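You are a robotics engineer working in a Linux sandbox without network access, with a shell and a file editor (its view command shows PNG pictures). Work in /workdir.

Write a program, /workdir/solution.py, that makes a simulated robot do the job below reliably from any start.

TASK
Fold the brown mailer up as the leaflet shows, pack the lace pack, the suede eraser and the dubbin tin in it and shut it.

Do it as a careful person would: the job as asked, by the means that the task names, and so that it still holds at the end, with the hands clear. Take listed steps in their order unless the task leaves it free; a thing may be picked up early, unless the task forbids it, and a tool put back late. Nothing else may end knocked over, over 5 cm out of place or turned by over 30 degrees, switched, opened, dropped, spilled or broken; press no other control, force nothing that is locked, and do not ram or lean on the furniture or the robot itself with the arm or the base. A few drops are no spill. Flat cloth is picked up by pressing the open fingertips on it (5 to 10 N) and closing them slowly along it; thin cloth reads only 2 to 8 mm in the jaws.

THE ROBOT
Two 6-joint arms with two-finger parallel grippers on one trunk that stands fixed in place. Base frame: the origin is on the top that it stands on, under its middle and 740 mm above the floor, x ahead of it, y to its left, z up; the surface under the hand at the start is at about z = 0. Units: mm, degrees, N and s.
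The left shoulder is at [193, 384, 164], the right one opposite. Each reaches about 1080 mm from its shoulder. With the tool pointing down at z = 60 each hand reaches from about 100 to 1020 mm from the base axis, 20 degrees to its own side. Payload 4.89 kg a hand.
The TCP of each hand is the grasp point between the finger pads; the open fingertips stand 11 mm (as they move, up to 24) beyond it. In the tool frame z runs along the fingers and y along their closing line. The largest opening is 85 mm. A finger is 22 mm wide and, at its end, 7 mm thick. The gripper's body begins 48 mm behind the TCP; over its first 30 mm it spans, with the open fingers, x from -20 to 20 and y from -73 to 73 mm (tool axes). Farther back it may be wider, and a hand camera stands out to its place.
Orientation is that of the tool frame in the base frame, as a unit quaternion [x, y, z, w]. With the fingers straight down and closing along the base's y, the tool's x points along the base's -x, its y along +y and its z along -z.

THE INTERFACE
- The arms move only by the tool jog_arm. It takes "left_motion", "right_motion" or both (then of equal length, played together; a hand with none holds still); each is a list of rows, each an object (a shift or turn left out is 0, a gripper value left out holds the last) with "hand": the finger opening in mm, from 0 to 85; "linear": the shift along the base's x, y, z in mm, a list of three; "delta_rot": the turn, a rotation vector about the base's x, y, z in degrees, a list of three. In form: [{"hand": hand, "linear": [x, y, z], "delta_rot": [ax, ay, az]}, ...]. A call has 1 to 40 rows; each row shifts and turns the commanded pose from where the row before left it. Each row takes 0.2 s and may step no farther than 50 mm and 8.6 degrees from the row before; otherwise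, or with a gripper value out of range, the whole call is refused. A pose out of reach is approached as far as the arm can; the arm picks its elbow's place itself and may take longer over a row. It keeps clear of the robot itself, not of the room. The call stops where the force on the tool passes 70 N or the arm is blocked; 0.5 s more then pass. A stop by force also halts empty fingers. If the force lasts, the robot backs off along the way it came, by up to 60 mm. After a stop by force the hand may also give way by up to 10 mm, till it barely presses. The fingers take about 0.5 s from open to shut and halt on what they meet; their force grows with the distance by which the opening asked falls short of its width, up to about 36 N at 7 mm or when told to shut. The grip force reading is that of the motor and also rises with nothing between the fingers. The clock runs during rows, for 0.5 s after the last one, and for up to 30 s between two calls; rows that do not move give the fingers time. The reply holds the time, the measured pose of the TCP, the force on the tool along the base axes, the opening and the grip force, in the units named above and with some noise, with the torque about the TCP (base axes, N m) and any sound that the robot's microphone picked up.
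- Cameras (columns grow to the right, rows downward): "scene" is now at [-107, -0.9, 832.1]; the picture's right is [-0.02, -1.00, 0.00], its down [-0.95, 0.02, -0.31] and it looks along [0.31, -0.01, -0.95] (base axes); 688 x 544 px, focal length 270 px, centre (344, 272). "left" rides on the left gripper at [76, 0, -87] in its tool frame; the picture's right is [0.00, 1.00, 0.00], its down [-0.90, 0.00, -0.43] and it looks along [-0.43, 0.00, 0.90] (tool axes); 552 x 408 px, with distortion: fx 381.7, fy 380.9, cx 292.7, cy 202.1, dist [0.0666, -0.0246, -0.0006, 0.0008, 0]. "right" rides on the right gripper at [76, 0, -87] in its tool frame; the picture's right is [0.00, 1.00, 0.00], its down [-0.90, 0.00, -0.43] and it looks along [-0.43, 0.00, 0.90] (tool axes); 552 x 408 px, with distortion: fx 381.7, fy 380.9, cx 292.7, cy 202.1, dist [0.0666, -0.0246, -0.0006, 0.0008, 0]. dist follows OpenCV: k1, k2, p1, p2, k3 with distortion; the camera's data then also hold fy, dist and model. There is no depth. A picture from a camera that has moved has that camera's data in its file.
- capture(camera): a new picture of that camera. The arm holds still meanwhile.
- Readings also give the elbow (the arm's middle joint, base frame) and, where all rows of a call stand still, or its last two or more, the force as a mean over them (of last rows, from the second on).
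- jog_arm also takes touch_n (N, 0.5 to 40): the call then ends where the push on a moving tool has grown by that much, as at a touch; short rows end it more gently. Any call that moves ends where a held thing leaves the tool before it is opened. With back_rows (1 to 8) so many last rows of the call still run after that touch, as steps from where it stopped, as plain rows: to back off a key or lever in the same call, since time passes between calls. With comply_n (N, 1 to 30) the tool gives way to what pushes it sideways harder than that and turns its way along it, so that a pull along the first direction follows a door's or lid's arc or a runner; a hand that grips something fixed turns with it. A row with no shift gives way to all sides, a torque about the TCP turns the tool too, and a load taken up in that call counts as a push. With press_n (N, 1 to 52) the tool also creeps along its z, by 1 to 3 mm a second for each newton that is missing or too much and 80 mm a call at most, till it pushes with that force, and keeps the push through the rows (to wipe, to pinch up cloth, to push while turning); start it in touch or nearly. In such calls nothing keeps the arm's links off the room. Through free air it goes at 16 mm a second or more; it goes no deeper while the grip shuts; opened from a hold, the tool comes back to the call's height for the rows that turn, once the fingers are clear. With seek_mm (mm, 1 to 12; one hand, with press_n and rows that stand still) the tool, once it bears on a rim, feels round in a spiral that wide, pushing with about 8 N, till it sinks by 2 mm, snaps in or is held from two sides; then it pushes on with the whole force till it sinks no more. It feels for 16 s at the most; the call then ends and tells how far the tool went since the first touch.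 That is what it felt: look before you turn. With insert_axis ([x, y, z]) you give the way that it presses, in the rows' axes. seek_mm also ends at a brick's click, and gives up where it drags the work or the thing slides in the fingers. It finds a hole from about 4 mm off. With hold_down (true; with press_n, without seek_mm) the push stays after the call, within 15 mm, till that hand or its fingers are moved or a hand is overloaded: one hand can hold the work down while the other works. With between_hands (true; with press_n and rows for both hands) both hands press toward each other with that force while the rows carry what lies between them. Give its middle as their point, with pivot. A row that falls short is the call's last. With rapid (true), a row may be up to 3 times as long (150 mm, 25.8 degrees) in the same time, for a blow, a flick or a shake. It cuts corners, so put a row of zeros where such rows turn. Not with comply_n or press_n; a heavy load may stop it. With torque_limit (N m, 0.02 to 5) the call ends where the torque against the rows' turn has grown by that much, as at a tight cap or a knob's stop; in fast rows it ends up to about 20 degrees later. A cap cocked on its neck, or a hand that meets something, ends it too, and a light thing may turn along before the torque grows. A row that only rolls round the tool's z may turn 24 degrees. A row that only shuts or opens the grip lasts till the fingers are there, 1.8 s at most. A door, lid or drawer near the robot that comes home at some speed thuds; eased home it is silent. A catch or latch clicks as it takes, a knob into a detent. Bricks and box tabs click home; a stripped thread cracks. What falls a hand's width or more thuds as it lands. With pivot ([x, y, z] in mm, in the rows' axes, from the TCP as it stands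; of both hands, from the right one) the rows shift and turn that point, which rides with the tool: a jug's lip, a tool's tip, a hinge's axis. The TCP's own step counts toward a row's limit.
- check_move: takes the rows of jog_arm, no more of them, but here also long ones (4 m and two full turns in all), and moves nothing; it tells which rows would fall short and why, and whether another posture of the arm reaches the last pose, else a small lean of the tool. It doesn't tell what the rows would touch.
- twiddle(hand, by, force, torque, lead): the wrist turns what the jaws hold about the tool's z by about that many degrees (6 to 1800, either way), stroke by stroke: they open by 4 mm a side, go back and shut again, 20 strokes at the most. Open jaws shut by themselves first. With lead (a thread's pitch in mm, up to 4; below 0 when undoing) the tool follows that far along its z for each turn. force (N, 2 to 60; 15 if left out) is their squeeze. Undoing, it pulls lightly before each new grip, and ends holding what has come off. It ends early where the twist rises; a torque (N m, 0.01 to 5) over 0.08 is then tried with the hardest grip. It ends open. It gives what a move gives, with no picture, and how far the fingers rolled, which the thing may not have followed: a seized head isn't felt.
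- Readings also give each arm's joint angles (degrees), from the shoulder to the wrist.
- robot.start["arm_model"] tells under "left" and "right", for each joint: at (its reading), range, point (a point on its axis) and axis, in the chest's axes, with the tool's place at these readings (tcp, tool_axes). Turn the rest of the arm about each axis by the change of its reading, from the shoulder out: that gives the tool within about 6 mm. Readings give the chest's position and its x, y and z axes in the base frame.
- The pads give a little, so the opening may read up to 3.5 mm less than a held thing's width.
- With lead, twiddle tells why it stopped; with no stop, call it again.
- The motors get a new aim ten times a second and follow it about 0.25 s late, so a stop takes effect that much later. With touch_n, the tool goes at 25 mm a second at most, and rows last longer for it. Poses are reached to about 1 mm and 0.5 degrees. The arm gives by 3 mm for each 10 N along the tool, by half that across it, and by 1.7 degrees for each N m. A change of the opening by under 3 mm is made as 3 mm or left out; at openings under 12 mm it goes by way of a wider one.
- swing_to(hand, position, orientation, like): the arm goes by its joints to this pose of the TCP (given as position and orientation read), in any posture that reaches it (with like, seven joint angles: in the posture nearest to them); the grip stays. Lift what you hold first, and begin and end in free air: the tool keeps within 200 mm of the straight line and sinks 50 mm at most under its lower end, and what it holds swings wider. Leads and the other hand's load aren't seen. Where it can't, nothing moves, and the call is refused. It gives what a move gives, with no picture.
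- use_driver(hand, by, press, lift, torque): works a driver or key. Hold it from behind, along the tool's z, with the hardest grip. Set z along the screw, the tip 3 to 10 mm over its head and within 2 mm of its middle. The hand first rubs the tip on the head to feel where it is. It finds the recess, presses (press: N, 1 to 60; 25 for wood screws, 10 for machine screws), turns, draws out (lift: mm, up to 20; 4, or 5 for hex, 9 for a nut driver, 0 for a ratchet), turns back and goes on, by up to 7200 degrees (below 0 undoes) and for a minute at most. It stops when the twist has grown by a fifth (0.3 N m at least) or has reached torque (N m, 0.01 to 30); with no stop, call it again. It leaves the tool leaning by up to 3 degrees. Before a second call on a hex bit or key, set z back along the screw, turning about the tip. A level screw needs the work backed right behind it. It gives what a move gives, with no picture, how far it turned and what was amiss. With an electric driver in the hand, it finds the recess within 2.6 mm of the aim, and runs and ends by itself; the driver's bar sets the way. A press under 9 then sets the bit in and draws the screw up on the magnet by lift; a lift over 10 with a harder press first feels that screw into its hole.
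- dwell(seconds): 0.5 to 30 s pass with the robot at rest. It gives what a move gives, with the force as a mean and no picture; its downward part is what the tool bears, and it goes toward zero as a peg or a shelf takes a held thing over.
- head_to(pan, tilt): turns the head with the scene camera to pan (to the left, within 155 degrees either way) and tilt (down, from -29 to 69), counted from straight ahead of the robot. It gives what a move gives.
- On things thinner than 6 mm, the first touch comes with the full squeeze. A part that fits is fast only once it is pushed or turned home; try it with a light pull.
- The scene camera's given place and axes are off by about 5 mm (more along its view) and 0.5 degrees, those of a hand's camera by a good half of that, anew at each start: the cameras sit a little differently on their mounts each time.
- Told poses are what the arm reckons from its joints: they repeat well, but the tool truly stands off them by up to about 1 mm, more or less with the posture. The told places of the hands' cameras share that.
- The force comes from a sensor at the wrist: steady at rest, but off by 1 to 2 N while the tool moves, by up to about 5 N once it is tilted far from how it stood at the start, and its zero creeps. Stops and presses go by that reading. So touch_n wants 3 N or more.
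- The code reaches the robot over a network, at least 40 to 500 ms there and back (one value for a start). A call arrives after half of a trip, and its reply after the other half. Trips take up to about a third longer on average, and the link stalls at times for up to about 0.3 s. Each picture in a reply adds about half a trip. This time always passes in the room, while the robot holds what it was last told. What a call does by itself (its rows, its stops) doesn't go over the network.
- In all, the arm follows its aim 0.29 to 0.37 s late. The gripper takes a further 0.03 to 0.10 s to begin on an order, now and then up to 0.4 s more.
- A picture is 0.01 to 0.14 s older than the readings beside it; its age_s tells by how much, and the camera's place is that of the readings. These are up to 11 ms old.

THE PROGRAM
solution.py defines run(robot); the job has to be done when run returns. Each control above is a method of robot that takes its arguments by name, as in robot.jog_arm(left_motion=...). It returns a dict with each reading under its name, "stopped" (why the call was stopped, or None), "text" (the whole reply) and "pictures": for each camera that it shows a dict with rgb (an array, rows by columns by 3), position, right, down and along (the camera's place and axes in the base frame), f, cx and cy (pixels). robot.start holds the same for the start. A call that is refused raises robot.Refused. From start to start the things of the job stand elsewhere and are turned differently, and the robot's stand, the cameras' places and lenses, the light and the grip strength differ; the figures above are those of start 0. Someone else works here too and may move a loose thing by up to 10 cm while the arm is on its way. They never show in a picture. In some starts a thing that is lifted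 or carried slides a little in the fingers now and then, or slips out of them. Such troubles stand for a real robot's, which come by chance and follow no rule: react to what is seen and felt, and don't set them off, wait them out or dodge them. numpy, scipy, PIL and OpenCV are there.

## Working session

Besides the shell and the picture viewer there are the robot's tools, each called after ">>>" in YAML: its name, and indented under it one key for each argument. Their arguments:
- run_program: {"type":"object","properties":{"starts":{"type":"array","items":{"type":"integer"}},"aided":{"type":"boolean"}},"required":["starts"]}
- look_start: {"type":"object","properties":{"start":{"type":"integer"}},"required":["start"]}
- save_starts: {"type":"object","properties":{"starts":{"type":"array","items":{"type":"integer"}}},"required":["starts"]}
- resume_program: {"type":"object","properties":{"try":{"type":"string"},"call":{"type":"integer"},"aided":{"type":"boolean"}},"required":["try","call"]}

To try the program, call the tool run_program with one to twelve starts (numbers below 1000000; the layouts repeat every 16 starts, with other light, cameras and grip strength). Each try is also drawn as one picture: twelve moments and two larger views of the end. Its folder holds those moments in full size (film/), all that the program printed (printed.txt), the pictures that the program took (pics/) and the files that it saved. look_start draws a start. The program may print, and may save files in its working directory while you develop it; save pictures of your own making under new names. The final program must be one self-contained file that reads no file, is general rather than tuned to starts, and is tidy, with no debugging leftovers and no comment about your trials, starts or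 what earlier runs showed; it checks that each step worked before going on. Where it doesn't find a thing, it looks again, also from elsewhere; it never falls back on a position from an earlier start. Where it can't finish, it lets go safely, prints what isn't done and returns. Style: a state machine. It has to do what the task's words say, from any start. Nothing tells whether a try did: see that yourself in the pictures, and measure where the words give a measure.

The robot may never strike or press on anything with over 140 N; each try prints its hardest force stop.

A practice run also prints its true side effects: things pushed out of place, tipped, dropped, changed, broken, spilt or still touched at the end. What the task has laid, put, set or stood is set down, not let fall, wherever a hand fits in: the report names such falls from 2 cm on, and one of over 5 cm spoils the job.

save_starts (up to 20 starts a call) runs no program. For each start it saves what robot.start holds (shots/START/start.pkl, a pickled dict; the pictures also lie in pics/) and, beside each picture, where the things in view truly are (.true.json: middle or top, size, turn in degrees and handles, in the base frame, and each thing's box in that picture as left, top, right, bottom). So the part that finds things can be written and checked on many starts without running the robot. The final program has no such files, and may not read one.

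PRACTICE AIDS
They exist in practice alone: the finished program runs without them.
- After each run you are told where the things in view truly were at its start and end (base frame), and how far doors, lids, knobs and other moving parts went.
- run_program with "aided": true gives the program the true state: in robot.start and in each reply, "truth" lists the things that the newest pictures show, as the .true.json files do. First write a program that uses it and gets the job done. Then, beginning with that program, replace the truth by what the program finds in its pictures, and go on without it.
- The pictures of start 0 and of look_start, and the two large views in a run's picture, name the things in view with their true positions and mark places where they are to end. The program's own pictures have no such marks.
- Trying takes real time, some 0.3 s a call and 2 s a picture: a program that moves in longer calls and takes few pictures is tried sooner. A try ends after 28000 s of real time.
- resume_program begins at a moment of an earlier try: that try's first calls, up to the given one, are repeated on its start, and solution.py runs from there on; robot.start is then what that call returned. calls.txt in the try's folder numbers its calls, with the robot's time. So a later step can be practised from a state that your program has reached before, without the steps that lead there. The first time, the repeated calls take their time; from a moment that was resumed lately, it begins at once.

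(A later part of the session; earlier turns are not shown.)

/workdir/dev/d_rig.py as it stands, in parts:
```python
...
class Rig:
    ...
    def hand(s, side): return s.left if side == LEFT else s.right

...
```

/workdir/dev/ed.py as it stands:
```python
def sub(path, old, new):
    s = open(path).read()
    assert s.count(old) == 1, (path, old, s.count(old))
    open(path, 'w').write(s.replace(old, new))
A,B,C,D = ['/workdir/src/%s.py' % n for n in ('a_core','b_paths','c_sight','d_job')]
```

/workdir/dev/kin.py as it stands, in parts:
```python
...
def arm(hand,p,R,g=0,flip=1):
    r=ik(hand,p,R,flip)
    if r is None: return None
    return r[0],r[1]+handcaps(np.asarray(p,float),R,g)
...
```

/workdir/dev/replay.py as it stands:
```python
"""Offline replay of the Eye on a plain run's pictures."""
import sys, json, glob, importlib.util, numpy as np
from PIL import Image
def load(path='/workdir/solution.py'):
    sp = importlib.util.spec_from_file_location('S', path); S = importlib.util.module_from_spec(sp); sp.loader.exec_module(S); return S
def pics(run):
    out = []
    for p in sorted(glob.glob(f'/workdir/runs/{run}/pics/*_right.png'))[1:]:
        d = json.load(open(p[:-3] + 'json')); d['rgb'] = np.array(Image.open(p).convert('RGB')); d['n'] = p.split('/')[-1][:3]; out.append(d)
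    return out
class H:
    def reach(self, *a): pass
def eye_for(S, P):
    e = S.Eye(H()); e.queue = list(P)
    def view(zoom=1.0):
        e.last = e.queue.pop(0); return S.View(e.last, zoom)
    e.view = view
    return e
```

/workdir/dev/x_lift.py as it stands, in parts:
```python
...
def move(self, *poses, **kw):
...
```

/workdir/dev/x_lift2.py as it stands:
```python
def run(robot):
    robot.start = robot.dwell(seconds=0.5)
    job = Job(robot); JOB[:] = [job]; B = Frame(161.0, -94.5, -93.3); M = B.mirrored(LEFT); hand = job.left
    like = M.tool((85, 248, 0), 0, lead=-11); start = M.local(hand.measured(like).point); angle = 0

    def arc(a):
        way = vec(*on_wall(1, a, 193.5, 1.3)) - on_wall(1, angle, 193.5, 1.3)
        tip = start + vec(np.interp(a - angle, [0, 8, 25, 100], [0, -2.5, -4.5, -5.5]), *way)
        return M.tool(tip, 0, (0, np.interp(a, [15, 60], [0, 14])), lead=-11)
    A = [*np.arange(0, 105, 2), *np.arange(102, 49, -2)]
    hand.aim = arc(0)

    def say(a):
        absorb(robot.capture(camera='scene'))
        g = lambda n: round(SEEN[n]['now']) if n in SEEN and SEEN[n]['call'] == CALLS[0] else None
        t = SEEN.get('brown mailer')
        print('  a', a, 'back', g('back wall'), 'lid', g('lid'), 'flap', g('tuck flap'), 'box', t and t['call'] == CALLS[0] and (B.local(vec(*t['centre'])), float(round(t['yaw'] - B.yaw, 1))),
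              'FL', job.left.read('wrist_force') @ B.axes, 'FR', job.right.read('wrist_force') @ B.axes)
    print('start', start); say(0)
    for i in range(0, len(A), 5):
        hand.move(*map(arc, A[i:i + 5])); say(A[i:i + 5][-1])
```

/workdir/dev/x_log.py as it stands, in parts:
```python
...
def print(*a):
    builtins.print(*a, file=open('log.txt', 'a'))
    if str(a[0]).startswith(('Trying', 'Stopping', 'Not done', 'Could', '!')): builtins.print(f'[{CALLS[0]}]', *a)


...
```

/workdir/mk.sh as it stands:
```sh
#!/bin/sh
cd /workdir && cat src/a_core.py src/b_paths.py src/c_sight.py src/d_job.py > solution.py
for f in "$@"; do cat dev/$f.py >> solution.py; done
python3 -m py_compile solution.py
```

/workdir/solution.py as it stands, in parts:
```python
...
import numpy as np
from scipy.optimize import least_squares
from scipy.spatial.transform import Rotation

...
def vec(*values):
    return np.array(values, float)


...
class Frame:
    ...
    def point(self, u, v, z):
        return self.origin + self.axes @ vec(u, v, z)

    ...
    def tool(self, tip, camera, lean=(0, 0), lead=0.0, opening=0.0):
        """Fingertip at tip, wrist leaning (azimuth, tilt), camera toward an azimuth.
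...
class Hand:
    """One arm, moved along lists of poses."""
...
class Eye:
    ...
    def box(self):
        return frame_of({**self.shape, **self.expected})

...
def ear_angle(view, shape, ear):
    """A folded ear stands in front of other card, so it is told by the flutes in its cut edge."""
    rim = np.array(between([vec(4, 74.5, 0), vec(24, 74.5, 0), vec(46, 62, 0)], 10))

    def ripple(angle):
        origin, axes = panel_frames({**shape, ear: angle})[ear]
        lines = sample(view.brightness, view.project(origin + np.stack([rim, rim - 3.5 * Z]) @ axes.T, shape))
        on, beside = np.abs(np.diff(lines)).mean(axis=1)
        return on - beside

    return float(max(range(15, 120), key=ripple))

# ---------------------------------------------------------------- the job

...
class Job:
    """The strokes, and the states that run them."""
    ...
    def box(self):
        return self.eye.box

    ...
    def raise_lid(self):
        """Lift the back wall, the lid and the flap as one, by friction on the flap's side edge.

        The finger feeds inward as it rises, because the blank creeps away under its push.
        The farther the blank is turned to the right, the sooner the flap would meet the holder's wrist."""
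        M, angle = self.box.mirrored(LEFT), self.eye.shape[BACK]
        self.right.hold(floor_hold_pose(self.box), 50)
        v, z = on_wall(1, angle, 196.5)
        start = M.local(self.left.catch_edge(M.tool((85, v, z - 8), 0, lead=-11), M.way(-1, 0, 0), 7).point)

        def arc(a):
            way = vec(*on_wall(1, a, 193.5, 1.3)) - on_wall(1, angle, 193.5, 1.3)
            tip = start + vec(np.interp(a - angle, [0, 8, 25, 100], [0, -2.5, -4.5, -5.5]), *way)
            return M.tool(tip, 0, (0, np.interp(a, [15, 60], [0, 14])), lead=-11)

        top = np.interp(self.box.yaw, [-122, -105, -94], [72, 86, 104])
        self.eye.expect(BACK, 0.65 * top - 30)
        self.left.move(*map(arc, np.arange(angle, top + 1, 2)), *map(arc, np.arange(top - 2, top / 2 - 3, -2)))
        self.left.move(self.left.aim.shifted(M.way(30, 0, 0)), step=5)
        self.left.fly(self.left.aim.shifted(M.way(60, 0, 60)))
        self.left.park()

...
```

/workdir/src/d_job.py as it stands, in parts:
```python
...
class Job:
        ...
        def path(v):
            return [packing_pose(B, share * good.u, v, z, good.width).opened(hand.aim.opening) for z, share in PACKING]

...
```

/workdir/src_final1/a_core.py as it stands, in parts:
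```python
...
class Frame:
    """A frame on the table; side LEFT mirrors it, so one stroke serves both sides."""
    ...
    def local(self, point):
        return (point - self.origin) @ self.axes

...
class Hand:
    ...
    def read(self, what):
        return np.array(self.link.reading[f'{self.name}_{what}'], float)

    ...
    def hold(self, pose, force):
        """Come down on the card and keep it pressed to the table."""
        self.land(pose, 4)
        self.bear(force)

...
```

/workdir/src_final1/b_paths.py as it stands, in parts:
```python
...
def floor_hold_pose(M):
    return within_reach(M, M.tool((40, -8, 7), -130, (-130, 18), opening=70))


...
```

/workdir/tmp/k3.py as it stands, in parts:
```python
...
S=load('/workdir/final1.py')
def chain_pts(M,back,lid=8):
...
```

```bash
cd /workdir && cat > tmp/k4.py <<'EOF'
import sys; sys.path.append('/workdir/tmp')
from k3 import *
np.set_printoptions(precision=0,suppress=True)
def parts(hold,M,back,lid=9):
    q,caps=arm('right',hold.tcp,hold.axes,70); names,P=chain_pts(M,back,lid); out={}
    for k,a,b,r in caps:
        d=b-a; t=np.clip((P-a)@d/(d@d),0,1); D=np.linalg.norm(P-a-t[:,None]*d,axis=1)-r; i=D.argmin()
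        if D[i]<70 and k not in('fin','link','palm'): out[k]=(round(float(D[i])),names[i],M.local(P[i]).round().tolist())
    return out
if __name__=='__main__':
  B=S.Frame(161,-94.5,-93.3); hold=S.floor_hold_pose(B); T=S.Frame(163,-95,-97)
  q,caps=arm('right',hold.tcp,hold.axes,70); print(q)
  for k,a,b,r in caps[4:12]: print(k,T.local(a),T.local(b),r)
  for b in (75,83,90,95,100): print(b,parts(hold,T,b))
EOF
python3 tmp/k4.py; ls runs/075_start225/film runs/075_start225/pics | tr '\n' ' '
```

```text
[ 61.   0. 147. 142. 107. 105.]
fa [327. -67. 580.] [133.  10. 262.] 38
w1 [140.  29. 260.] [  88. -102.  260.] 40
w2 [ 104. -116.  262.] [ -7. -72. 252.] 40
w3 [-11. -77. 271.] [  4. -57. 195.] 40
body [  4. -57. 195.] [ 16. -40. 133.] 39
base [335. -63.   0.] [335. -63.  20.] 75
cam [ -24. -105.   89.] [-34. -98.  89.] 19
lamp [ 50.  -3. 123.] [ 39.  -1. 139.] 13
75 {'fa': (68, 'flap', [69.0, 88.0, 231.0]), 'w1': (57, 'flap', [69.0, 88.0, 231.0]), 'lamp': (65, 'lid', [39.0, 77.0, 131.0])}
83 {'fa': (46, 'flap', [69.0, 55.0, 234.0]), 'w1': (40, 'flap', [69.0, 55.0, 234.0]), 'body': (60, 'lid', [16.0, 59.0, 139.0]), 'lamp': (46, 'lid', [39.0, 58.0, 142.0])}
90 {'fa': (35, 'flap', [69.0, 27.0, 233.0]), 'w1': (31, 'flap', [69.0, 27.0, 233.0]), 'w2': (57, 'flap', [-5.0, 25.0, 243.0]), 'w3': (48, 'flap', [5.0, 30.0, 211.0]), 'body': (43, 'lid', [18.0, 40.0, 151.0]), 'lamp': (29, 'lid', [39.0, 41.0, 146.0])}
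95 {'fa': (34, 'flap', [69.0, 7.0, 230.0]), 'w1': (25, 'flap', [69.0, 7.0, 230.0]), 'w2': (37, 'flap', [-5.0, 4.0, 240.0]), 'w3': (30, 'flap', [5.0, 12.0, 208.0]), 'body': (30, 'lid', [18.0, 27.0, 149.0]), 'lamp': (16, 'lid', [39.0, 28.0, 145.0])}
100 {'fa': (40, 'flap', [69.0, -13.0, 225.0]), 'w1': (22, 'flap', [69.0, -13.0, 225.0]), 'w2': (18, 'flap', [-5.0, -16.0, 235.0]), 'w3': (9, 'flap', [-5.0, -16.0, 235.0]), 'body': (13, 'flap', [5.0, -6.0, 204.0]), 'lamp': (4, 'lid', [39.0, 16.0, 142.0])}
runs/075_start225/film: 00_0s.png 01_20s.png 02_34s.png 03_52s.png 04_65s.png 05_72s.png 06_76s.png 07_83s.png 08_87s.png 09_93s.png 10_97s.png 11_102s.png  runs/075_start225/pics: 044_scene.json 044_scene.png 046_scene.json 046_scene.png 048_scene.json 048_scene.png 050_scene.json 050_scene.png 052_scene.json 052_scene.png 054_scene.json 054_scene.png 056_scene.json 056_scene.png 058_scene.json 058_scene.png 060_scene.json 060_scene.png 062_scene.json 062_scene.png 064_scene.json 064_scene.png 066_scene.json 066_scene.png 068_scene.json 068_scene.png 070_scene.json 070_scene.png 072_scene.json 072_scene.png 074_scene.json 074_scene.png 076_scene.json 076_scene.png 
```

```bash
cd /workdir && python3 -c "
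from PIL import Image
W=Image.new('RGB',(1500,1000))
for i,n in enumerate(['060','062','064','066','068','076']):
    im=Image.open(f'runs/075_start225/pics/{n}_scene.png').convert('RGB').crop((270,130,520,380)).resize((500,500),Image.LANCZOS); W.paste(im,(500*(i%3),500*(i//3)))
W.save('tmp/m.png')"
```

```text
(no output)
```

View /workdir/tmp/m.png

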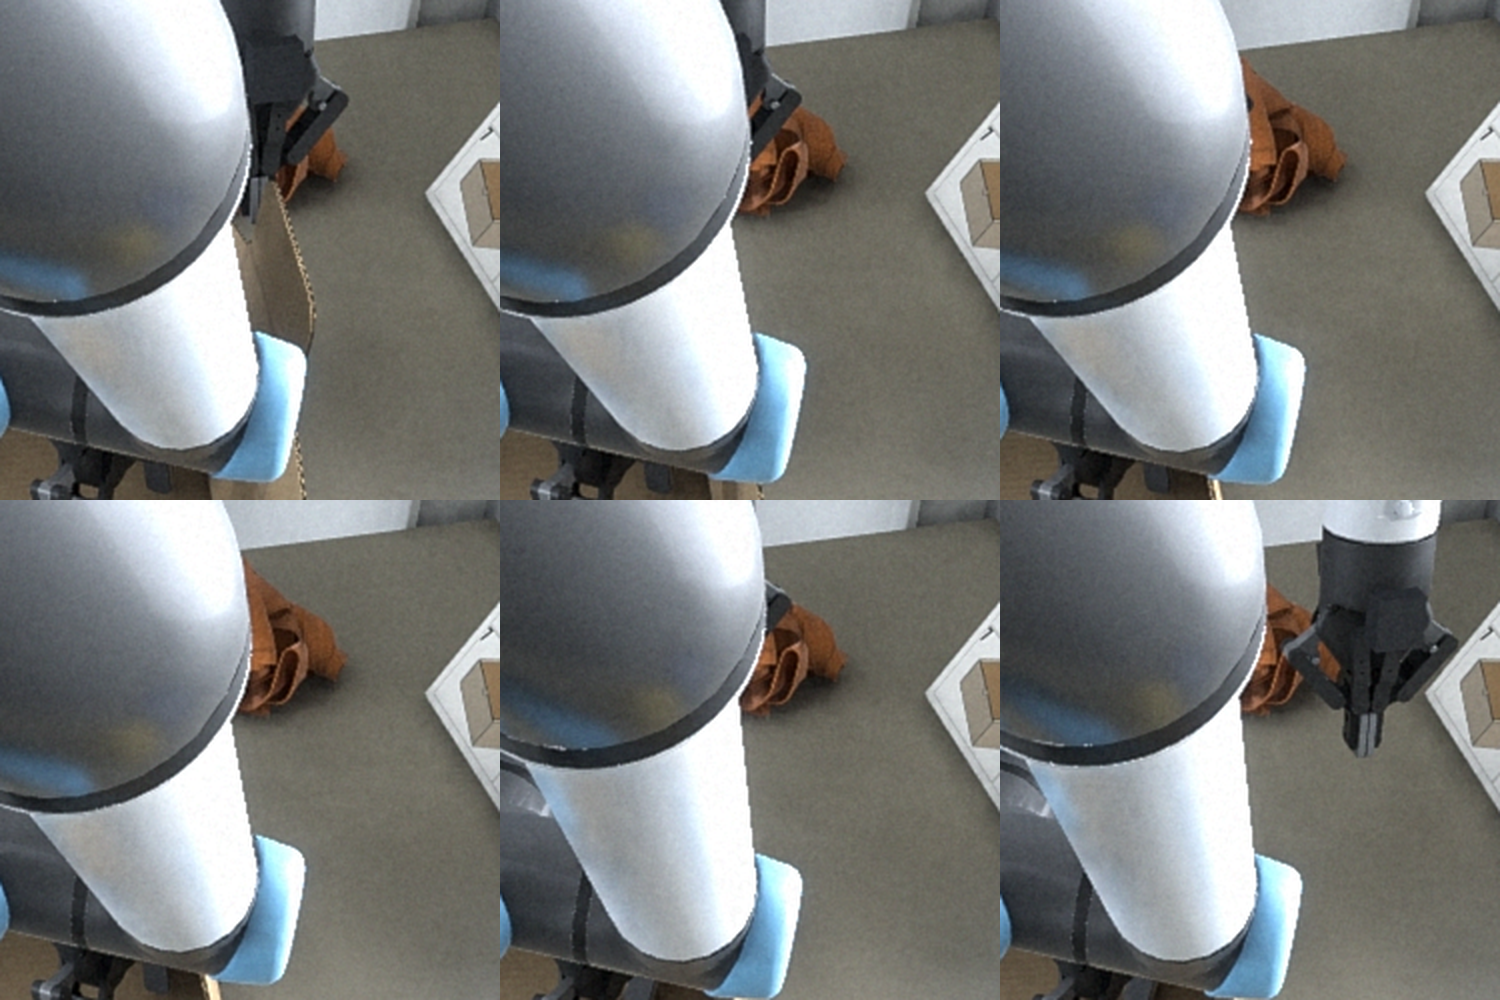

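```bash
cd /workdir && python3 - <<'EOF'
s=open('dev/x_lift2.py').read()
s=s.replace("'FR', job.right.read('wrist_force') @ B.axes)","'FR', job.right.read('wrist_force') @ B.axes, 'R', B.local(job.right.read('position')), job.right.read('opening'), job.right.read('joint angles'), job.right.read('torque') @ B.axes * 10)")
s=s.replace("""    for i in range(0, len(A), 5):
        hand.move(*map(arc, A[i:i + 5])); say(A[i:i + 5][-1])""","""    for i in range(0, 55, 5):
        hand.move(*map(arc, A[i:i + 5]))
        if i >= 35: say(A[i:i + 5][-1])
    for i in range(55, 62):
        hand.move(arc(A[i])); say(A[i])
    print(job.link.reading['text'])""")
open('dev/x_lift2.py','w').write(s)
EOF
./mk.sh x_log x_lift2
```

```text
(no output)
```

>>> resume_program:
  try: "073_start225"
  call: 31
  aided: true

```text
start 225: the program ran to its end; ended at 99 s after 31 calls; force stops 0; side effects: kit box flap is still touched; kit box is still touched; picture: runs/076_start225/film.png
truly, at the start (base frame, mm): brown mailer middle [160.0, -94.0, 2.0], turned -93.0 degrees; lace pack middle [190.0, 260.0, 12.0], turned -84.0 degrees; brown mailer inside top [164.0, -95.0, 3.0], turned -93.0 degrees; suede eraser middle [135.0, 253.0, 12.0], turned -79.0 degrees; mailer leaflet middle [609.0, -25.0, 133.0], turned -91.0 degrees; brown mailer left lid wing middle [342.0, -1.0, 2.0], turned to 0.0 degrees (shut 90.0, open 0.0); brown mailer tuck flap middle [420.0, -110.0, 2.0], turned to -0.0 degrees (shut 90.0, open 0.0); brown mailer lid middle [337.0, -105.0, 2.0], turned to -0.0 degrees (shut 90.0, open 0.0); brown mailer left back ear middle [254.0, 8.0, 2.0], turned to 0.0 degrees (shut 90.0, open 0.0); orange t-shirt middle [351.0, 300.0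, 30.0], its own corners (two of the hem, then the upper outer ends) [[274.0, 321.0, 2.0], [340.0, 271.0, 4.0], [339.0, 214.0, 1.0], [296.0, 389.0, 1.0]], the middle of its top edge [450.0, 275.0, 9.0], 18% lying open; brown mailer back wall middle [249.0, -100.0, 2.0], turned to -0.0 degrees (shut 90.0, open 0.0); brown mailer right lid wing middle [329.0, -209.0, 2.0], turned to 0.0 degrees (shut 90.0, open 0.0); brown mailer left wall top middle [171.0, 72.0, 2.0], turned to 0.0 degrees (shut 90.0, open 0.0); brown mailer left outer wall middle [168.0, 31.0, 2.0], turned to -0.0 degrees (shut 90.0, open 0.0); brown mailer left inner wall middle [173.0, 112.0, 2.0], turned to 0.0 degrees (shut 90.0, open 0.0); brown mailer right back ear middle [241.0, -207.0, 2.0], turned to 0.0 degrees (shut 90.0, open 0.0)
truly, at the end (base frame, mm): brown mailer middle [165.0, -94.0, 2.0], turned -100.0 degrees; brown mailer inside top [169.0, -94.0, 3.0], turned -100.0 degrees; dubbin tin middle [67.0, 243.0, 13.0], turned -82.0 degrees; brown mailer back wall middle [216.0, -103.0, 39.0], turned to 89.5 degrees (shut 90.0, open 0.0); brown mailer front wall middle [78.0, -78.0, 2.0], turned to 0.1 degrees (shut 90.0, open 0.0); brown mailer right outer wall middle [143.0, -218.0, 2.0], turned to 0.2 degrees (shut 90.0, open 0.0); brown mailer left lid wing middle [224.0, 2.0, 124.0], turned to -0.0 degrees (shut 90.0, open 0.0); brown mailer tuck flap middle [180.0, -96.0, 205.0], turned to 9.6 degrees (shut 90.0, open 0.0); brown mailer right back ear middle [197.0, -209.0, 38.0], turned to 0.0 degrees (shut 90.0, open 0.0); brown mailer right front ear middle [60.0, -184.0, 2.0], turned to 0.8 degrees (shut 90.0, open 0.0); brown mailer lid middle [205.0, -101.0, 125.0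], turned to 14.2 degrees (shut 90.0, open 0.0); brown mailer right wall top middle [135.0, -258.0, 2.0], turned to -0.0 degrees (shut 90.0, open 0.0); brown mailer right lid wing middle [186.0, -204.0, 124.0], turned to 0.0 degrees (shut 90.0, open 0.0); brown mailer right inner wall middle [128.0, -297.0, 2.0], turned to -0.0 degrees (shut 90.0, open 0.0); goods tray middle [123.0, 251.0, 6.0], turned -82.0 degrees; orange t-shirt middle [351.0, 300.0, 30.0], its own corners (two of the hem, then the upper outer ends) [[274.0, 321.0, 2.0], [340.0, 271.0, 4.0], [339.0, 214.0, 1.0], [296.0, 389.0, 1.0]], the middle of its top edge [450.0, 275.0, 9.0], 18% lying open
truly, parts that move: brown mailer left lid wing turns from 90 (shut) to 0 (open) degrees: 0 at the start, 0 to 0 on the way, -0 at the end; brown mailer tuck flap turns from 90 (shut) to 0 (open) degrees: -0 at the start, -7 to 12.8 on the way, 9.6 at the end; brown mailer lid turns from 90 (shut) to 0 (open) degrees: -0 at the start, -0 to 14.2 on the way, 14.2 at the end; brown mailer left back ear turns from 90 (shut) to 0 (open) degrees: 0 at the start, 0 to 0 on the way, 0 at the end; brown mailer back wall turns from 90 (shut) to 0 (open) degrees: -0 at the start, -0 to 96.6 on the way, 89.5 at the end; brown mailer right lid wing turns from 90 (shut) to 0 (open) degrees: 0 at the start, 0 to 0 on the way, 0 at the end; brown mailer left wall top turns from 90 (shut) to 0 (open) degrees: 0 at the start, 0 to 0 on the way, 0 at the end; brown mailer left outer wall turns from 90 (shut) to 0 (open) degrees: -0 at the start, -0 to -0 on the way, -0 at the end
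```

```bash
cd /workdir && ./mk.sh && head -14 runs/076_start225/log.txt | cut -c1-260; sed -n 28,36p runs/073_start231/calls.txt
```

```text
start [ 69.9 249.8   0.4]
  a 0 back 0 lid 0 flap 0 box (array([-1.5, -0.1,  2. ]), -0.7) FL [-6.4  2.1  0.1] FR [11.3  1.4 48.9] R [ 36.6 -10.8  12.9] 87.6 [ 61.    2.1   0.  147.1 144.2 107.  105.3] [-3.7 -0.  -1.5]
  a 78 back 72 lid 10 flap 0 box (array([-0.6,  2. ,  2. ]), -3.7) FL [-13.1   2.8   0.8] FR [11.7  4.1 48.5] R [ 35.8 -10.1  12. ] 88.1 [ 61.    2.4   0.  147.2 144.9 107.1 105.6] [-2.5  1.1 -2.9]
  a 88 back 83 lid 10 flap 0 box (array([0.4, 2. , 2. ]), -3.7) FL [-14.5   2.8   0.7] FR [ 9.6  4.4 48.3] R [35.6 -9.9 11.5] 88.1 [ 61.    2.4   0.  147.3 145.3 107.1 105.6] [-1.7  2.4 -2.9]
  a 98 back 96 lid 6 flap -7 box (array([0.4, 2. , 2. ]), -3.7) FL [-19.7   5.5   0.9] FR [10.4  7.6 51.1] R [35.2 -9.8 11.3] 88.1 [ 61.1   2.5   0.  147.4 145.7 107.2 105.4] [-1.9  2.2 -1.1]
  a 100 back 96 lid 6 flap 4 box (array([0.4, 1. , 2. ]), -3.7) FL [-22.1  -1.5   1.2] FR [ 8.2  6.6 49. ] R [34.6 -9.7 10.9] 88.1 [ 61.1   2.7   0.  147.4 145.8 107.1 105.4] [-1.9  2.4 -1.4]
  a 98 back 90 lid 13 flap 9 box (array([1.3, 3.1, 2. ]), -4.7) FL [-21.4   0.4  -3.2] FR [ 3.4  4.7 26.2] R [ 35.4 -10.4  -3.2] 88.1 [ 61.1   5.7   0.  148.  149.3 107.  105.1] [-2.3  1.9  0.3]
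  a 96 back 90 lid 12 flap 13 box (array([1.3, 4.1, 2. ]), -5.7) FL [-15.9  -3.6  -5.5] FR [ 1.2  2.6 20.7] R [ 35.2 -10.8  -5.7] 88.1 [ 61.2   6.3   0.  148.1 149.9 107.  105.4] [-0.6  1.4 -0.9]
  a 94 back 90 lid 14 flap 10 box (array([-0.7,  4. ,  2. ]), -6.7) FL [-4.8 -1.4 -0.2] FR [-3.7  0.4 18.1] R [ 34.2 -11.3  -7. ] 88.1 [ 61.4   6.7   0.  147.9 150.  107.  105.6] [-0.   0.2 -1. ]
  a 92 back 90 lid 14 flap 10 box (array([-0.7,  4. ,  2. ]), -6.7) FL [-0.1  0.2  0. ] FR [-4.7  2.6 15.5] R [ 33.8 -11.   -7.1] 88.1 [ 61.3   6.8   0.  147.9 150.1 107.1 105.4] [-0.3  0.5  0.1]
  a 90 back 90 lid 14 flap 10 box (array([-0.7,  4. ,  2. ]), -6.7) FL [-0.2  0.1 -0.4] FR [-4.9  2.7 15.2] R [ 33.8 -10.9  -7.2] 88.1 [ 61.3   6.8   0.  147.9 150.1 107.1 105.4] [-0.3  0.5  0. ]
  a 88 back 90 lid 14 flap 10 box (array([-0.7,  4. ,  2. ]), -6.7) FL [ 0.3 -0.8  0.3] FR [-5.1  2.8 15.1] R [ 33.7 -10.9  -7.2] 88.1 [ 61.4   6.8   0.  147.9 150.1 107.1 105.4] [-0.2  0.5  0. ]
  a 86 back 90 lid 14 flap 10 box (array([-0.7,  4. ,  2. ]), -6.7) FL [-0.4 -0.2  0.2] FR [-5.3  2.6 15. ] R [ 33.7 -10.9  -7.3] 88.1 [ 61.4   6.8   0.  147.9 150.2 107.1 105.4] [-0.2  0.6 -0.1]
time_s: 98.7
28 74.3 s jog_arm
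29 76.5 s jog_arm
30 78.0 s jog_arm
31 79.5 s jog_arm
32 82.3 s jog_arm
33 85.2 s jog_arm
34 85.4 s capture
35 90.5 s jog_arm
36 94.7 s jog_arm
```

```bash
cd /workdir && python3 - <<'EOF'
exec(open('/workdir/dev/ed.py').read())
sub(A,"from scipy.optimize import least_squares\n","")
sub(D,"""        The finger feeds inward as it rises, because the blank creeps away under its push.
        The farther the blank is turned to the right, the sooner the flap would meet the holder's wrist.\"\"\"""",
"""        The finger feeds inward as the blank creeps away under its push, and eases off where the card stands stiffer.
        It stops before the flap meets the holder's wrist, which is sooner for a blank that is turned to the right.\"\"\"""")
sub(D,"""            tip = start + vec(np.interp(a - angle, [0, 8, 25, 100], [0, -2.5, -4.5, -5.5]), *way)
            return M.tool(tip, 0, (0, np.interp(a, [15, 60], [0, 14])), lead=-11)
""","""            feed = np.interp(a - angle, [0, 8, 25, 55], [0, 2.5, 4.5, 4.9]) - np.interp(a, [55, 90], [0, 2])
            return M.tool(start + vec(-feed, *way), 0, (0, np.interp(a, [15, 60], [0, 14])), lead=-11)
""")
sub(D,"top = np.interp(self.box.yaw, [-122, -105, -94], [72, 86, 104])","top = np.interp(self.box.yaw, [-122, -105, -90], [72, 84, 90])")
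sub(C,"    return float(max(range(15, 120), key=ripple))\n","    return float(max(range(15, 120), key=ripple))\n\n")
EOF
cat > dev/x_lift3.py <<'EOF'


# ---- holder's height and finger force after each call of the lid lift
_jog = Hand.jog
def jog(self, rows, **kw):
    s = _jog(self, rows, **kw)
    if self.name == 'left' and len(rows) >= 20 and TAG[0].startswith(('lift', 'raise the lid')) and not kw:
        job = JOB[0]; B = job.box
        print('  rows', len(rows), 'FL', job.left.read('wrist_force') @ B.axes, 'FR', job.right.read('wrist_force') @ B.axes, 'Rz', job.right.read('position')[2])
    return s
Hand.jog = jog

_phases = Job.phases
Job.phases = lambda self: _phases(self)[:2]
EOF
./mk.sh x_log x_lift3; grep -n -A3 "key=ripple" solution.py; awk 'length>120' src/*.py
```

```text
852:    return float(max(range(15, 120), key=ripple))
853-
854-
855-# ---------------------------------------------------------------- the job
```

>>> run_program:
  starts: [225,231,229,221,233]
  aided: true

```text
start 225: the program ran to its end; ended at 97 s after 38 calls; force stops 0; side effects: none; picture: runs/077_start225/film.png
truly, at the start (base frame, mm): brown mailer middle [160.0, -94.0, 2.0], turned -93.0 degrees; lace pack middle [190.0, 260.0, 12.0], turned -84.0 degrees; brown mailer inside top [164.0, -95.0, 3.0], turned -93.0 degrees; suede eraser middle [135.0, 253.0, 12.0], turned -79.0 degrees; mailer leaflet middle [609.0, -25.0, 133.0], turned -91.0 degrees; brown mailer left lid wing middle [342.0, -1.0, 2.0], turned to 0.0 degrees (shut 90.0, open 0.0); brown mailer tuck flap middle [420.0, -110.0, 2.0], turned to -0.0 degrees (shut 90.0, open 0.0); brown mailer lid middle [337.0, -105.0, 2.0], turned to -0.0 degrees (shut 90.0, open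 0.0); brown mailer left back ear middle [254.0, 8.0, 2.0], turned to 0.0 degrees (shut 90.0, open 0.0); orange t-shirt middle [351.0, 300.0, 30.0], its own corners (two of the hem, then the upper outer ends) [[274.0, 321.0, 2.0], [340.0, 271.0, 4.0], [339.0, 214.0, 1.0], [296.0, 389.0, 1.0]], the middle of its top edge [450.0, 275.0, 9.0], 18% lying open; brown mailer back wall middle [249.0, -100.0, 2.0], turned to -0.0 degrees (shut 90.0, open 0.0); brown mailer right lid wing middle [329.0, -209.0, 2.0], turned to 0.0 degrees (shut 90.0, open 0.0); brown mailer left wall top middle [171.0, 72.0, 2.0], turned to 0.0 degrees (shut 90.0, open 0.0); brown mailer left outer wall middle [168.0, 31.0, 2.0], turned to -0.0 degrees (shut 90.0, open 0.0); brown mailer left inner wall middle [173.0, 112.0, 2.0], turned to 0.0 degrees (shut 90.0, open 0.0); brown mailer right back ear middle [241.0, -207.0, 2.0], turned to 0.0 degrees (shut 90.0, open 0.0)
truly, at the end (base frame, mm): brown mailer middle [160.0, -91.0, 2.0], turned -95.0 degrees; brown mailer inside top [164.0, -92.0, 3.0], turned -95.0 degrees; suede eraser middle [135.0, 253.0, 12.0], turned -79.0 degrees; brown mailer right lid wing middle [307.0, -211.0, 65.0], turned to 0.0 degrees (shut 90.0, open 0.0); orange t-shirt middle [351.0, 300.0, 30.0], its own corners (two of the hem, then the upper outer ends) [[274.0, 321.0, 2.0], [340.0, 271.0, 4.0], [339.0, 214.0, 1.0], [296.0, 389.0, 1.0]], the middle of its top edge [450.0, 275.0, 9.0], 18% lying open; brown mailer tuck flap middle [390.0, -113.0, 109.0], turned to 0.8 degrees (shut 90.0, open 0.0); yellow t-shirt middle [317.0, -507.0, 30.0], its own corners (two of the hem, then the upper outer ends) [[283.0, -579.0, 2.0], [343.0, -523.0, 4.0], [399.0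, -533.0, 1.0], [220.0, -545.0, 1.0]], the middle of its top edge [359.0, -414.0, 9.0], 18% lying open; brown mailer lid middle [318.0, -107.0, 65.0], turned to 0.3 degrees (shut 90.0, open 0.0); brown mailer right back ear middle [232.0, -207.0, 20.0], turned to 0.0 degrees (shut 90.0, open 0.0); brown mailer left inner wall middle [180.0, 114.0, 2.0], turned to -0.0 degrees (shut 90.0, open 0.0); brown mailer right inner wall middle [140.0, -297.0, 2.0], turned to -0.0 degrees (shut 90.0, open 0.0); brown mailer right wall top middle [144.0, -257.0, 2.0], turned to -0.0 degrees (shut 90.0, open 0.0); goods tray middle [123.0, 251.0, 6.0], turned -82.0 degrees; brown mailer left back ear middle [252.0, 8.0, 20.0], turned to -0.0 degrees (shut 90.0, open 0.0); brown mailer right outer wall middle [148.0, -217.0, 2.0], turned to 0.0 degrees (shut 90.0, open 0.0); brown mailer left wall top middle [176.0, 75.0, 2.0], turned to -0.1 degrees (shut 90.0, open 0.0)
truly, parts that move: brown mailer left lid wing turns from 90 (shut) to 0 (open) degrees: 0 at the start, 0 to 0 on the way, -0 at the end; brown mailer tuck flap turns from 90 (shut) to 0 (open) degrees: -0 at the start, -0 to 0.8 on the way, 0.8 at the end; brown mailer lid turns from 90 (shut) to 0 (open) degrees: -0 at the start, -0 to 9.1 on the way, 0.3 at the end; brown mailer left back ear turns from 90 (shut) to 0 (open) degrees: 0 at the start, 0 to 0 on the way, -0 at the end; brown mailer back wall turns from 90 (shut) to 0 (open) degrees: -0 at the start, -0 to 70.5 on the way, 30.5 at the end; brown mailer right lid wing turns from 90 (shut) to 0 (open) degrees: 0 at the start, 0 to 0 on the way, 0 at the end; brown mailer left wall top turns from 90 (shut) to 0 (open) degrees: 0 at the start, -0.1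 to 0 on the way, -0.1 at the end; brown mailer left outer wall turns from 90 (shut) to 0 (open) degrees: -0 at the start, -0 to 0.1 on the way, 0.1 at the end

start 231: the program ran to its end; ended at 98 s after 38 calls; force stops 0; side effects: none; picture: runs/077_start231/film.png
truly, at the start (base frame, mm): brown mailer middle [109.0, -130.0, 2.0], turned -95.0 degrees; lace pack middle [161.0, 284.0, 12.0], turned -90.0 degrees; suede eraser middle [105.0, 282.0, 12.0], turned -85.0 degrees; dubbin tin middle [37.0, 280.0, 13.0], turned -88.0 degrees; brown mailer left lid wing middle [292.0, -41.0, 2.0], turned to 0.0 degrees (shut 90.0, open 0.0); mailer leaflet middle [600.0, -126.0, 133.0], turned -92.0 degrees; brown mailer left back ear middle [205.0, -30.0, 2.0], turned to 0.0 degrees (shut 90.0, open 0.0); orange t-shirt middle [351.0, 300.0, 30.0], its own corners (two of the hem, then the upper outer ends) [[274.0, 321.0, 2.0], [340.0, 271.0, 4.0], [339.0, 214.0, 1.0], [296.0, 389.0, 1.0]], the middle of its top edge [450.0, 275.0, 9.0], 18% lying open; brown mailer tuck flap middle [368.0, -152.0, 2.0], turned to -0.0 degrees (shut 90.0, open 0.0); brown mailer lid middle [285.0, -145.0, 2.0], turned to -0.0 degrees (shut 90.0, open 0.0); door lever middle [664.0, 661.0, 281.0], turned to -0.0 degrees (shut 0.0, open 40.0); brown mailer left inner wall middle [127.0, 76.0, 2.0], turned to 0.0 degrees (shut 90.0, open 0.0); brown mailer left wall top middle [123.0, 36.0, 2.0], turned to 0.0 degrees (shut 90.0, open 0.0); door middle [664.0, 950.0, 259.0], turned to 0.0 degrees (shut 0.0, open 100.0); brown mailer left outer wall middle [120.0, -4.0, 2.0], turned to -0.0 degrees (shut 90.0, open 0.0)
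truly, at the end (base frame, mm): brown mailer middle [108.0, -127.0, 2.0], turned -96.0 degrees; lace pack middle [161.0, 284.0, 12.0], turned -90.0 degrees; brown mailer inside top [112.0, -128.0, 3.0], turned -96.0 degrees; suede eraser middle [105.0, 282.0, 12.0], turned -85.0 degrees; dubbin tin middle [37.0, 280.0, 13.0], turned -88.0 degrees; brown mailer tuck flap middle [336.0, -153.0, 110.0], turned to 0.7 degrees (shut 90.0, open 0.0); brown mailer right lid wing middle [253.0, -249.0, 65.0], turned to 0.0 degrees (shut 90.0, open 0.0); orange t-shirt middle [351.0, 300.0, 30.0], its own corners (two of the hem, then the upper outer ends) [[274.0, 321.0, 2.0], [340.0, 271.0, 4.0], [339.0, 214.0, 1.0], [296.0, 389.0, 1.0]], the middle of its top edge [450.0, 275.0, 9.0], 18% lying open; brown mailer lid middle [266.0, -145.0, 66.0], turned to 0.4 degrees (shut 90.0, open 0.0); yellow t-shirt middle [317.0, -507.0, 30.0], its own corners (two of the hem, then the upper outer ends) [[283.0, -579.0, 2.0], [343.0, -523.0, 4.0], [399.0, -533.0, 1.0], [220.0, -545.0, 1.0]], the middle of its top edge [359.0, -414.0, 9.0], 18% lying open; brown mailer right back ear middle [178.0, -244.0, 20.0], turned to 0.0 degrees (shut 90.0, open 0.0); brown mailer left lid wing middle [276.0, -41.0, 65.0], turned to -0.0 degrees (shut 90.0, open 0.0); brown mailer back wall middle [191.0, -137.0, 21.0], turned to 30.8 degrees (shut 90.0, open 0.0); folded blue t-shirt middle [571.0, -503.0, 31.0], turned -89.0 degrees; mailer leaflet middle [600.0, -126.0, 133.0], turned -92.0 degrees; goods tray middle [93.0, 282.0, 6.0], turned -88.0 degrees
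truly, parts that move: brown mailer left lid wing turns from 90 (shut) to 0 (open) degrees: 0 at the start, 0 to 0 on the way, -0 at the end; brown mailer left back ear turns from 90 (shut) to 0 (open) degrees: 0 at the start, 0 to 0 on the way, -0 at the end; brown mailer tuck flap turns from 90 (shut) to 0 (open) degrees: -0 at the start, -0 to 0.7 on the way, 0.7 at the end; brown mailer lid turns from 90 (shut) to 0 (open) degrees: -0 at the start, -0 to 8.9 on the way, 0.4 at the end; door lever turns from 0 (shut) to 40 (open) degrees: -0 at the start, -0 to -0 on the way, -0 at the end; brown mailer left inner wall turns from 90 (shut) to 0 (open) degrees: 0 at the start, 0 to 0 on the way, 0 at the end; brown mailer left wall top turns from 90 (shut) to 0 (open) degrees: 0 at the start, 0 to 0 on the way, 0 at the end; door turns from 0 (shut) to 100 (open) degrees: 0 at the start, 0 to 0 on the way, 0 at the end

start 229: the program ran to its end; ended at 93 s after 39 calls; force stops 0; side effects: none; picture: runs/077_start229/film.png
truly, at the start (base frame, mm): brown mailer middle [149.0, -125.0, 2.0], turned -92.0 degrees; lace pack middle [188.0, 252.0, 12.0], turned -84.0 degrees; brown mailer inside top [153.0, -125.0, 3.0], turned -92.0 degrees; suede eraser middle [132.0, 243.0, 12.0], turned -79.0 degrees; dubbin tin middle [65.0, 233.0, 13.0], turned -82.0 degrees; mailer leaflet middle [586.0, -92.0, 133.0], turned -86.0 degrees; orange t-shirt middle [351.0, 300.0, 30.0], its own corners (two of the hem, then the upper outer ends) [[274.0, 321.0, 2.0], [340.0, 271.0, 4.0], [339.0, 214.0, 1.0], [296.0, 389.0, 1.0]], the middle of its top edge [450.0, 275.0, 9.0], 18% lying open; brown mailer tuck flap middle [409.0, -132.0, 2.0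], turned to -0.0 degrees (shut 90.0, open 0.0); brown mailer left lid wing middle [327.0, -25.0, 2.0], turned to 0.0 degrees (shut 90.0, open 0.0); brown mailer lid middle [325.0, -130.0, 2.0], turned to -0.0 degrees (shut 90.0, open 0.0); brown mailer right lid wing middle [321.0, -234.0, 2.0], turned to 0.0 degrees (shut 90.0, open 0.0); brown mailer left back ear middle [240.0, -19.0, 2.0], turned to 0.0 degrees (shut 90.0, open 0.0); brown mailer back wall middle [238.0, -127.0, 2.0], turned to -0.0 degrees (shut 90.0, open 0.0)
truly, at the end (base frame, mm): brown mailer middle [148.0, -123.0, 2.0], turned -94.0 degrees; lace pack middle [188.0, 252.0, 12.0], turned -84.0 degrees; brown mailer inside top [152.0, -123.0, 3.0], turned -94.0 degrees; suede eraser middle [132.0, 243.0, 12.0], turned -79.0 degrees; dubbin tin middle [65.0, 233.0, 13.0], turned -82.0 degrees; brown mailer right lid wing middle [299.0, -238.0, 66.0], turned to 0.0 degrees (shut 90.0, open 0.0); brown mailer tuck flap middle [377.0, -138.0, 111.0], turned to 1.3 degrees (shut 90.0, open 0.0); orange t-shirt middle [351.0, 300.0, 30.0], its own corners (two of the hem, then the upper outer ends) [[274.0, 321.0, 2.0], [340.0, 271.0, 4.0], [339.0, 214.0, 1.0], [296.0, 389.0, 1.0]], the middle of its top edge [450.0, 275.0, 9.0], 18% lying open; brown mailer lid middle [306.0, -133.0, 66.0], turned to 0.4 degrees (shut 90.0, open 0.0); yellow t-shirt middle [317.0, -507.0, 30.0], its own corners (two of the hem, then the upper outer ends) [[283.0, -579.0, 2.0], [344.0, -522.0, 4.0], [400.0, -533.0, 1.0], [220.0, -545.0, 1.0]], the middle of its top edge [359.0, -414.0, 9.0], 18% lying open; brown mailer right back ear middle [223.0, -236.0, 20.0], turned to 0.0 degrees (shut 90.0, open 0.0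); brown mailer left lid wing middle [312.0, -29.0, 66.0], turned to -0.0 degrees (shut 90.0, open 0.0); brown mailer right inner wall middle [135.0, -329.0, 2.0], turned to -0.1 degrees (shut 90.0, open 0.0); brown mailer back wall middle [232.0, -128.0, 21.0], turned to 31.1 degrees (shut 90.0, open 0.0); brown mailer right wall top middle [137.0, -289.0, 2.0], turned to -0.1 degrees (shut 90.0, open 0.0); brown mailer right outer wall middle [140.0, -248.0, 2.0], turned to 0.2 degrees (shut 90.0, open 0.0)
truly, parts that move: brown mailer tuck flap turns from 90 (shut) to 0 (open) degrees: -0 at the start, -0 to 1.4 on the way, 1.3 at the end; brown mailer left lid wing turns from 90 (shut) to 0 (open) degrees: 0 at the start, 0 to 0 on the way, -0 at the end; brown mailer lid turns from 90 (shut) to 0 (open) degrees: -0 at the start, -0 to 9.1 on the way, 0.4 at the end; brown mailer right lid wing turns from 90 (shut) to 0 (open) degrees: 0 at the start, 0 to 0 on the way, 0 at the end; brown mailer left back ear turns from 90 (shut) to 0 (open) degrees: 0 at the start, 0 to 0 on the way, -0 at the end; brown mailer back wall turns from 90 (shut) to 0 (open) degrees: -0 at the start, -0 to 70.9 on the way, 31.1 at the end; brown mailer left outer wall turns from 90 (shut) to 0 (open) degrees: -0 at the start, -0 to 0.1 on the way, 0.1 at the end; brown mailer left wall top turns from 90 (shut) to 0 (open) degrees: 0 at the start, 0 to 0 on the way, 0 at the end

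start 221: the program ran to its end; ended at 93 s after 38 calls; force stops 0; side effects: none; picture: runs/077_start221/film.png
truly, at the start (base frame, mm): brown mailer middle [145.0, -105.0, 2.0], turned -70.0 degrees; lace pack middle [195.0, 245.0, 12.0], turned -86.0 degrees; brown mailer inside top [149.0, -104.0, 3.0], turned -70.0 degrees; suede eraser middle [139.0, 240.0, 12.0], turned -81.0 degrees; dubbin tin middle [72.0, 233.0, 13.0], turned -84.0 degrees; mailer leaflet middle [546.0, -118.0, 133.0], turned -82.0 degrees; door lever middle [664.0, 661.0, 281.0], turned to -0.0 degrees (shut 0.0, open 40.0); brown mailer tuck flap middle [389.0, -16.0, 2.0], turned to -0.0 degrees (shut 90.0, open 0.0); brown mailer lid middle [311.0, -45.0, 2.0], turned to -0.0 degrees (shut 90.0, open 0.0); brown mailer right lid wing middle [346.0, -143.0, 2.0], turned to 0.0 degrees (shut 90.0, open 0.0); brown mailer left lid wing middle [273.0, 53.0, 2.0], turned to 0.0 degrees (shut 90.0, open 0.0); brown mailer back wall middle [229.0, -75.0, 2.0], turned to -0.0 degrees (shut 90.0, open 0.0); brown mailer right back ear middle [264.0, -176.0, 2.0], turned to 0.0 degrees (shut 90.0, open 0.0); orange t-shirt middle [351.0, 300.0, 30.0], its own corners (two of the hem, then the upper outer ends) [[274.0, 321.0, 2.0], [340.0, 271.0, 4.0], [339.0, 214.0, 1.0], [296.0, 389.0, 1.0]], the middle of its top edge [450.0, 275.0, 9.0], 18% lying open; brown mailer left back ear middle [190.0, 26.0, 2.0], turned to 0.0 degrees (shut 90.0, open 0.0); brown mailer right outer wall middle [188.0, -224.0, 2.0], turned to -0.0 degrees (shut 90.0, open 0.0)
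truly, at the end (base frame, mm): brown mailer middle [143.0, -104.0, 2.0], turned -71.0 degrees; lace pack middle [195.0, 245.0, 12.0], turned -86.0 degrees; brown mailer inside top [147.0, -103.0, 3.0], turned -71.0 degrees; suede eraser middle [139.0, 240.0, 12.0], turned -81.0 degrees; dubbin tin middle [72.0, 233.0, 13.0], turned -84.0 degrees; orange t-shirt middle [351.0, 300.0, 30.0], its own corners (two of the hem, then the upper outer ends) [[274.0, 321.0, 2.0], [340.0, 271.0, 4.0], [339.0, 214.0, 1.0], [296.0, 389.0, 1.0]], the middle of its top edge [450.0, 275.0, 9.0], 18% lying open; brown mailer right lid wing middle [325.0, -152.0, 67.0], turned to 0.0 degrees (shut 90.0, open 0.0); brown mailer left lid wing middle [257.0, 46.0, 67.0], turned to -0.0 degrees (shut 90.0, open 0.0); yellow t-shirt middle [317.0, -507.0, 30.0], its own corners (two of the hem, then the upper outer ends) [[283.0, -579.0, 2.0], [343.0, -523.0, 4.0], [399.0, -533.0, 1.0], [220.0, -545.0, 1.0]], the middle of its top edge [359.0, -414.0, 9.0], 18% lying open; brown mailer tuck flap middle [359.0, -29.0, 112.0], turned to 1.0 degrees (shut 90.0, open 0.0); brown mailer right inner wall middle [210.0, -299.0, 2.0], turned to -0.1 degrees (shut 90.0, open 0.0); brown mailer right back ear middle [256.0, -179.0, 20.0], turned to 0.0 degrees (shut 90.0, open 0.0); brown mailer right wall top middle [197.0, -262.0, 2.0], turned to -0.1 degrees (shut 90.0, open 0.0); mailer leaflet middle [546.0, -118.0, 133.0], turned -82.0 degrees; brown mailer right outer wall middle [184.0, -223.0, 2.0], turned to 0.1 degrees (shut 90.0, open 0.0); goods tray middle [127.0, 239.0, 6.0], turned -84.0 degrees
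truly, parts that move: door lever turns from 0 (shut) to 40 (open) degrees: -0 at the start, -0 to -0 on the way, -0 at the end; brown mailer tuck flap turns from 90 (shut) to 0 (open) degrees: -0 at the start, -0 to 1 on the way, 1 at the end; brown mailer lid turns from 90 (shut) to 0 (open) degrees: -0 at the start, -0 to 8.9 on the way, 0.4 at the end; brown mailer right lid wing turns from 90 (shut) to 0 (open) degrees: 0 at the start, 0 to 0 on the way, 0 at the end; brown mailer left lid wing turns from 90 (shut) to 0 (open) degrees: 0 at the start, 0 to 0 on the way, -0 at the end; brown mailer back wall turns from 90 (shut) to 0 (open) degrees: -0 at the start, -0 to 71.2 on the way, 31.7 at the end; brown mailer right back ear turns from 90 (shut) to 0 (open) degrees: 0 at the start, 0 to 0 on the way, 0 at the end; brown mailer left back ear turns from 90 (shut) to 0 (open) degrees: 0 at the start, 0 to 0 on the way, -0 at the end

start 233: the program ran to its end; ended at 97 s after 39 calls; force stops 0; side effects: none; picture: runs/077_start233/film.png
truly, at the start (base frame, mm): brown mailer middle [150.0, -106.0, 2.0], turned -107.0 degrees; lace pack middle [159.0, 259.0, 12.0], turned -78.0 degrees; brown mailer inside top [154.0, -107.0, 3.0], turned -107.0 degrees; suede eraser middle [105.0, 246.0, 12.0], turned -73.0 degrees; dubbin tin middle [39.0, 229.0, 13.0], turned -76.0 degrees; mailer leaflet middle [566.0, 18.0, 133.0], turned -85.0 degrees; brown mailer left lid wing middle [348.0, -55.0, 2.0], turned to 0.0 degrees (shut 90.0, open 0.0); brown mailer tuck flap middle [400.0, -180.0, 2.0], turned to -0.0 degrees (shut 90.0, open 0.0); brown mailer left back ear middle [265.0, -27.0, 2.0], turned to 0.0 degrees (shut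 90.0, open 0.0); brown mailer lid middle [319.0, -156.0, 2.0], turned to -0.0 degrees (shut 90.0, open 0.0); orange t-shirt middle [351.0, 300.0, 30.0], its own corners (two of the hem, then the upper outer ends) [[274.0, 321.0, 2.0], [340.0, 271.0, 4.0], [339.0, 214.0, 1.0], [296.0, 389.0, 1.0]], the middle of its top edge [450.0, 275.0, 9.0], 18% lying open; brown mailer back wall middle [236.0, -131.0, 2.0], turned to -0.0 degrees (shut 90.0, open 0.0); brown mailer left inner wall middle [209.0, 93.0, 2.0], turned to 0.0 degrees (shut 90.0, open 0.0); brown mailer left wall top middle [198.0, 54.0, 2.0], turned to 0.0 degrees (shut 90.0, open 0.0); brown mailer left outer wall middle [186.0, 15.0, 2.0], turned to -0.0 degrees (shut 90.0, open 0.0); brown mailer right lid wing middle [288.0, -256.0, 2.0], turned to 0.0 degrees (shut 90.0, open 0.0)
truly, at the end (base frame, mm): brown mailer middle [150.0, -103.0, 2.0], turned -108.0 degrees; lace pack middle [159.0, 259.0, 12.0], turned -78.0 degrees; brown mailer inside top [154.0, -105.0, 3.0], turned -108.0 degrees; suede eraser middle [105.0, 246.0, 12.0], turned -73.0 degrees; dubbin tin middle [39.0, 229.0, 13.0], turned -76.0 degrees; brown mailer tuck flap middle [372.0, -175.0, 103.0], turned to 0.9 degrees (shut 90.0, open 0.0); brown mailer right lid wing middle [270.0, -252.0, 61.0], turned to 0.0 degrees (shut 90.0, open 0.0); orange t-shirt middle [351.0, 300.0, 30.0], its own corners (two of the hem, then the upper outer ends) [[274.0, 321.0, 2.0], [340.0, 271.0, 4.0], [339.0, 214.0, 1.0], [296.0, 389.0, 1.0]], the middle of its top edge [450.0, 275.0, 9.0], 18% lying open; brown mailer lid middle [303.0, -153.0, 62.0], turned to 0.4 degrees (shut 90.0, open 0.0); yellow t-shirt middle [317.0, -507.0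, 30.0], its own corners (two of the hem, then the upper outer ends) [[283.0, -579.0, 2.0], [343.0, -523.0, 4.0], [399.0, -533.0, 1.0], [220.0, -545.0, 1.0]], the middle of its top edge [359.0, -414.0, 9.0], 18% lying open; brown mailer right back ear middle [196.0, -231.0, 19.0], turned to 0.0 degrees (shut 90.0, open 0.0); brown mailer left inner wall middle [213.0, 93.0, 2.0], turned to -0.0 degrees (shut 90.0, open 0.0); brown mailer back wall middle [230.0, -129.0, 20.0], turned to 28.6 degrees (shut 90.0, open 0.0); brown mailer left lid wing middle [334.0, -53.0, 61.0], turned to -0.0 degrees (shut 90.0, open 0.0); mailer leaflet middle [566.0, 18.0, 133.0], turned -85.0 degrees; brown mailer left wall top middle [201.0, 55.0, 2.0], turned to -0.1 degrees (shut 90.0, open 0.0)
truly, parts that move: brown mailer left lid wing turns from 90 (shut) to 0 (open) degrees: 0 at the start, 0 to 0 on the way, -0 at the end; brown mailer tuck flap turns from 90 (shut) to 0 (open) degrees: -0 at the start, -0 to 0.9 on the way, 0.9 at the end; brown mailer left back ear turns from 90 (shut) to 0 (open) degrees: 0 at the start, 0 to 0 on the way, -0 at the end; brown mailer lid turns from 90 (shut) to 0 (open) degrees: -0 at the start, -0 to 9.2 on the way, 0.4 at the end; brown mailer back wall turns from 90 (shut) to 0 (open) degrees: -0 at the start, -0 to 70 on the way, 28.6 at the end; brown mailer left inner wall turns from 90 (shut) to 0 (open) degrees: 0 at the start, 0 to 0 on the way, -0 at the end; brown mailer left wall top turns from 90 (shut) to 0 (open) degrees: 0 at the start, -0.1 to 0 on the way, -0.1 at the end; brown mailer left outer wall turns from 90 (shut) to 0 (open) degrees: -0 at the start, -0 to 0.1 on the way, 0.1 at the end
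```

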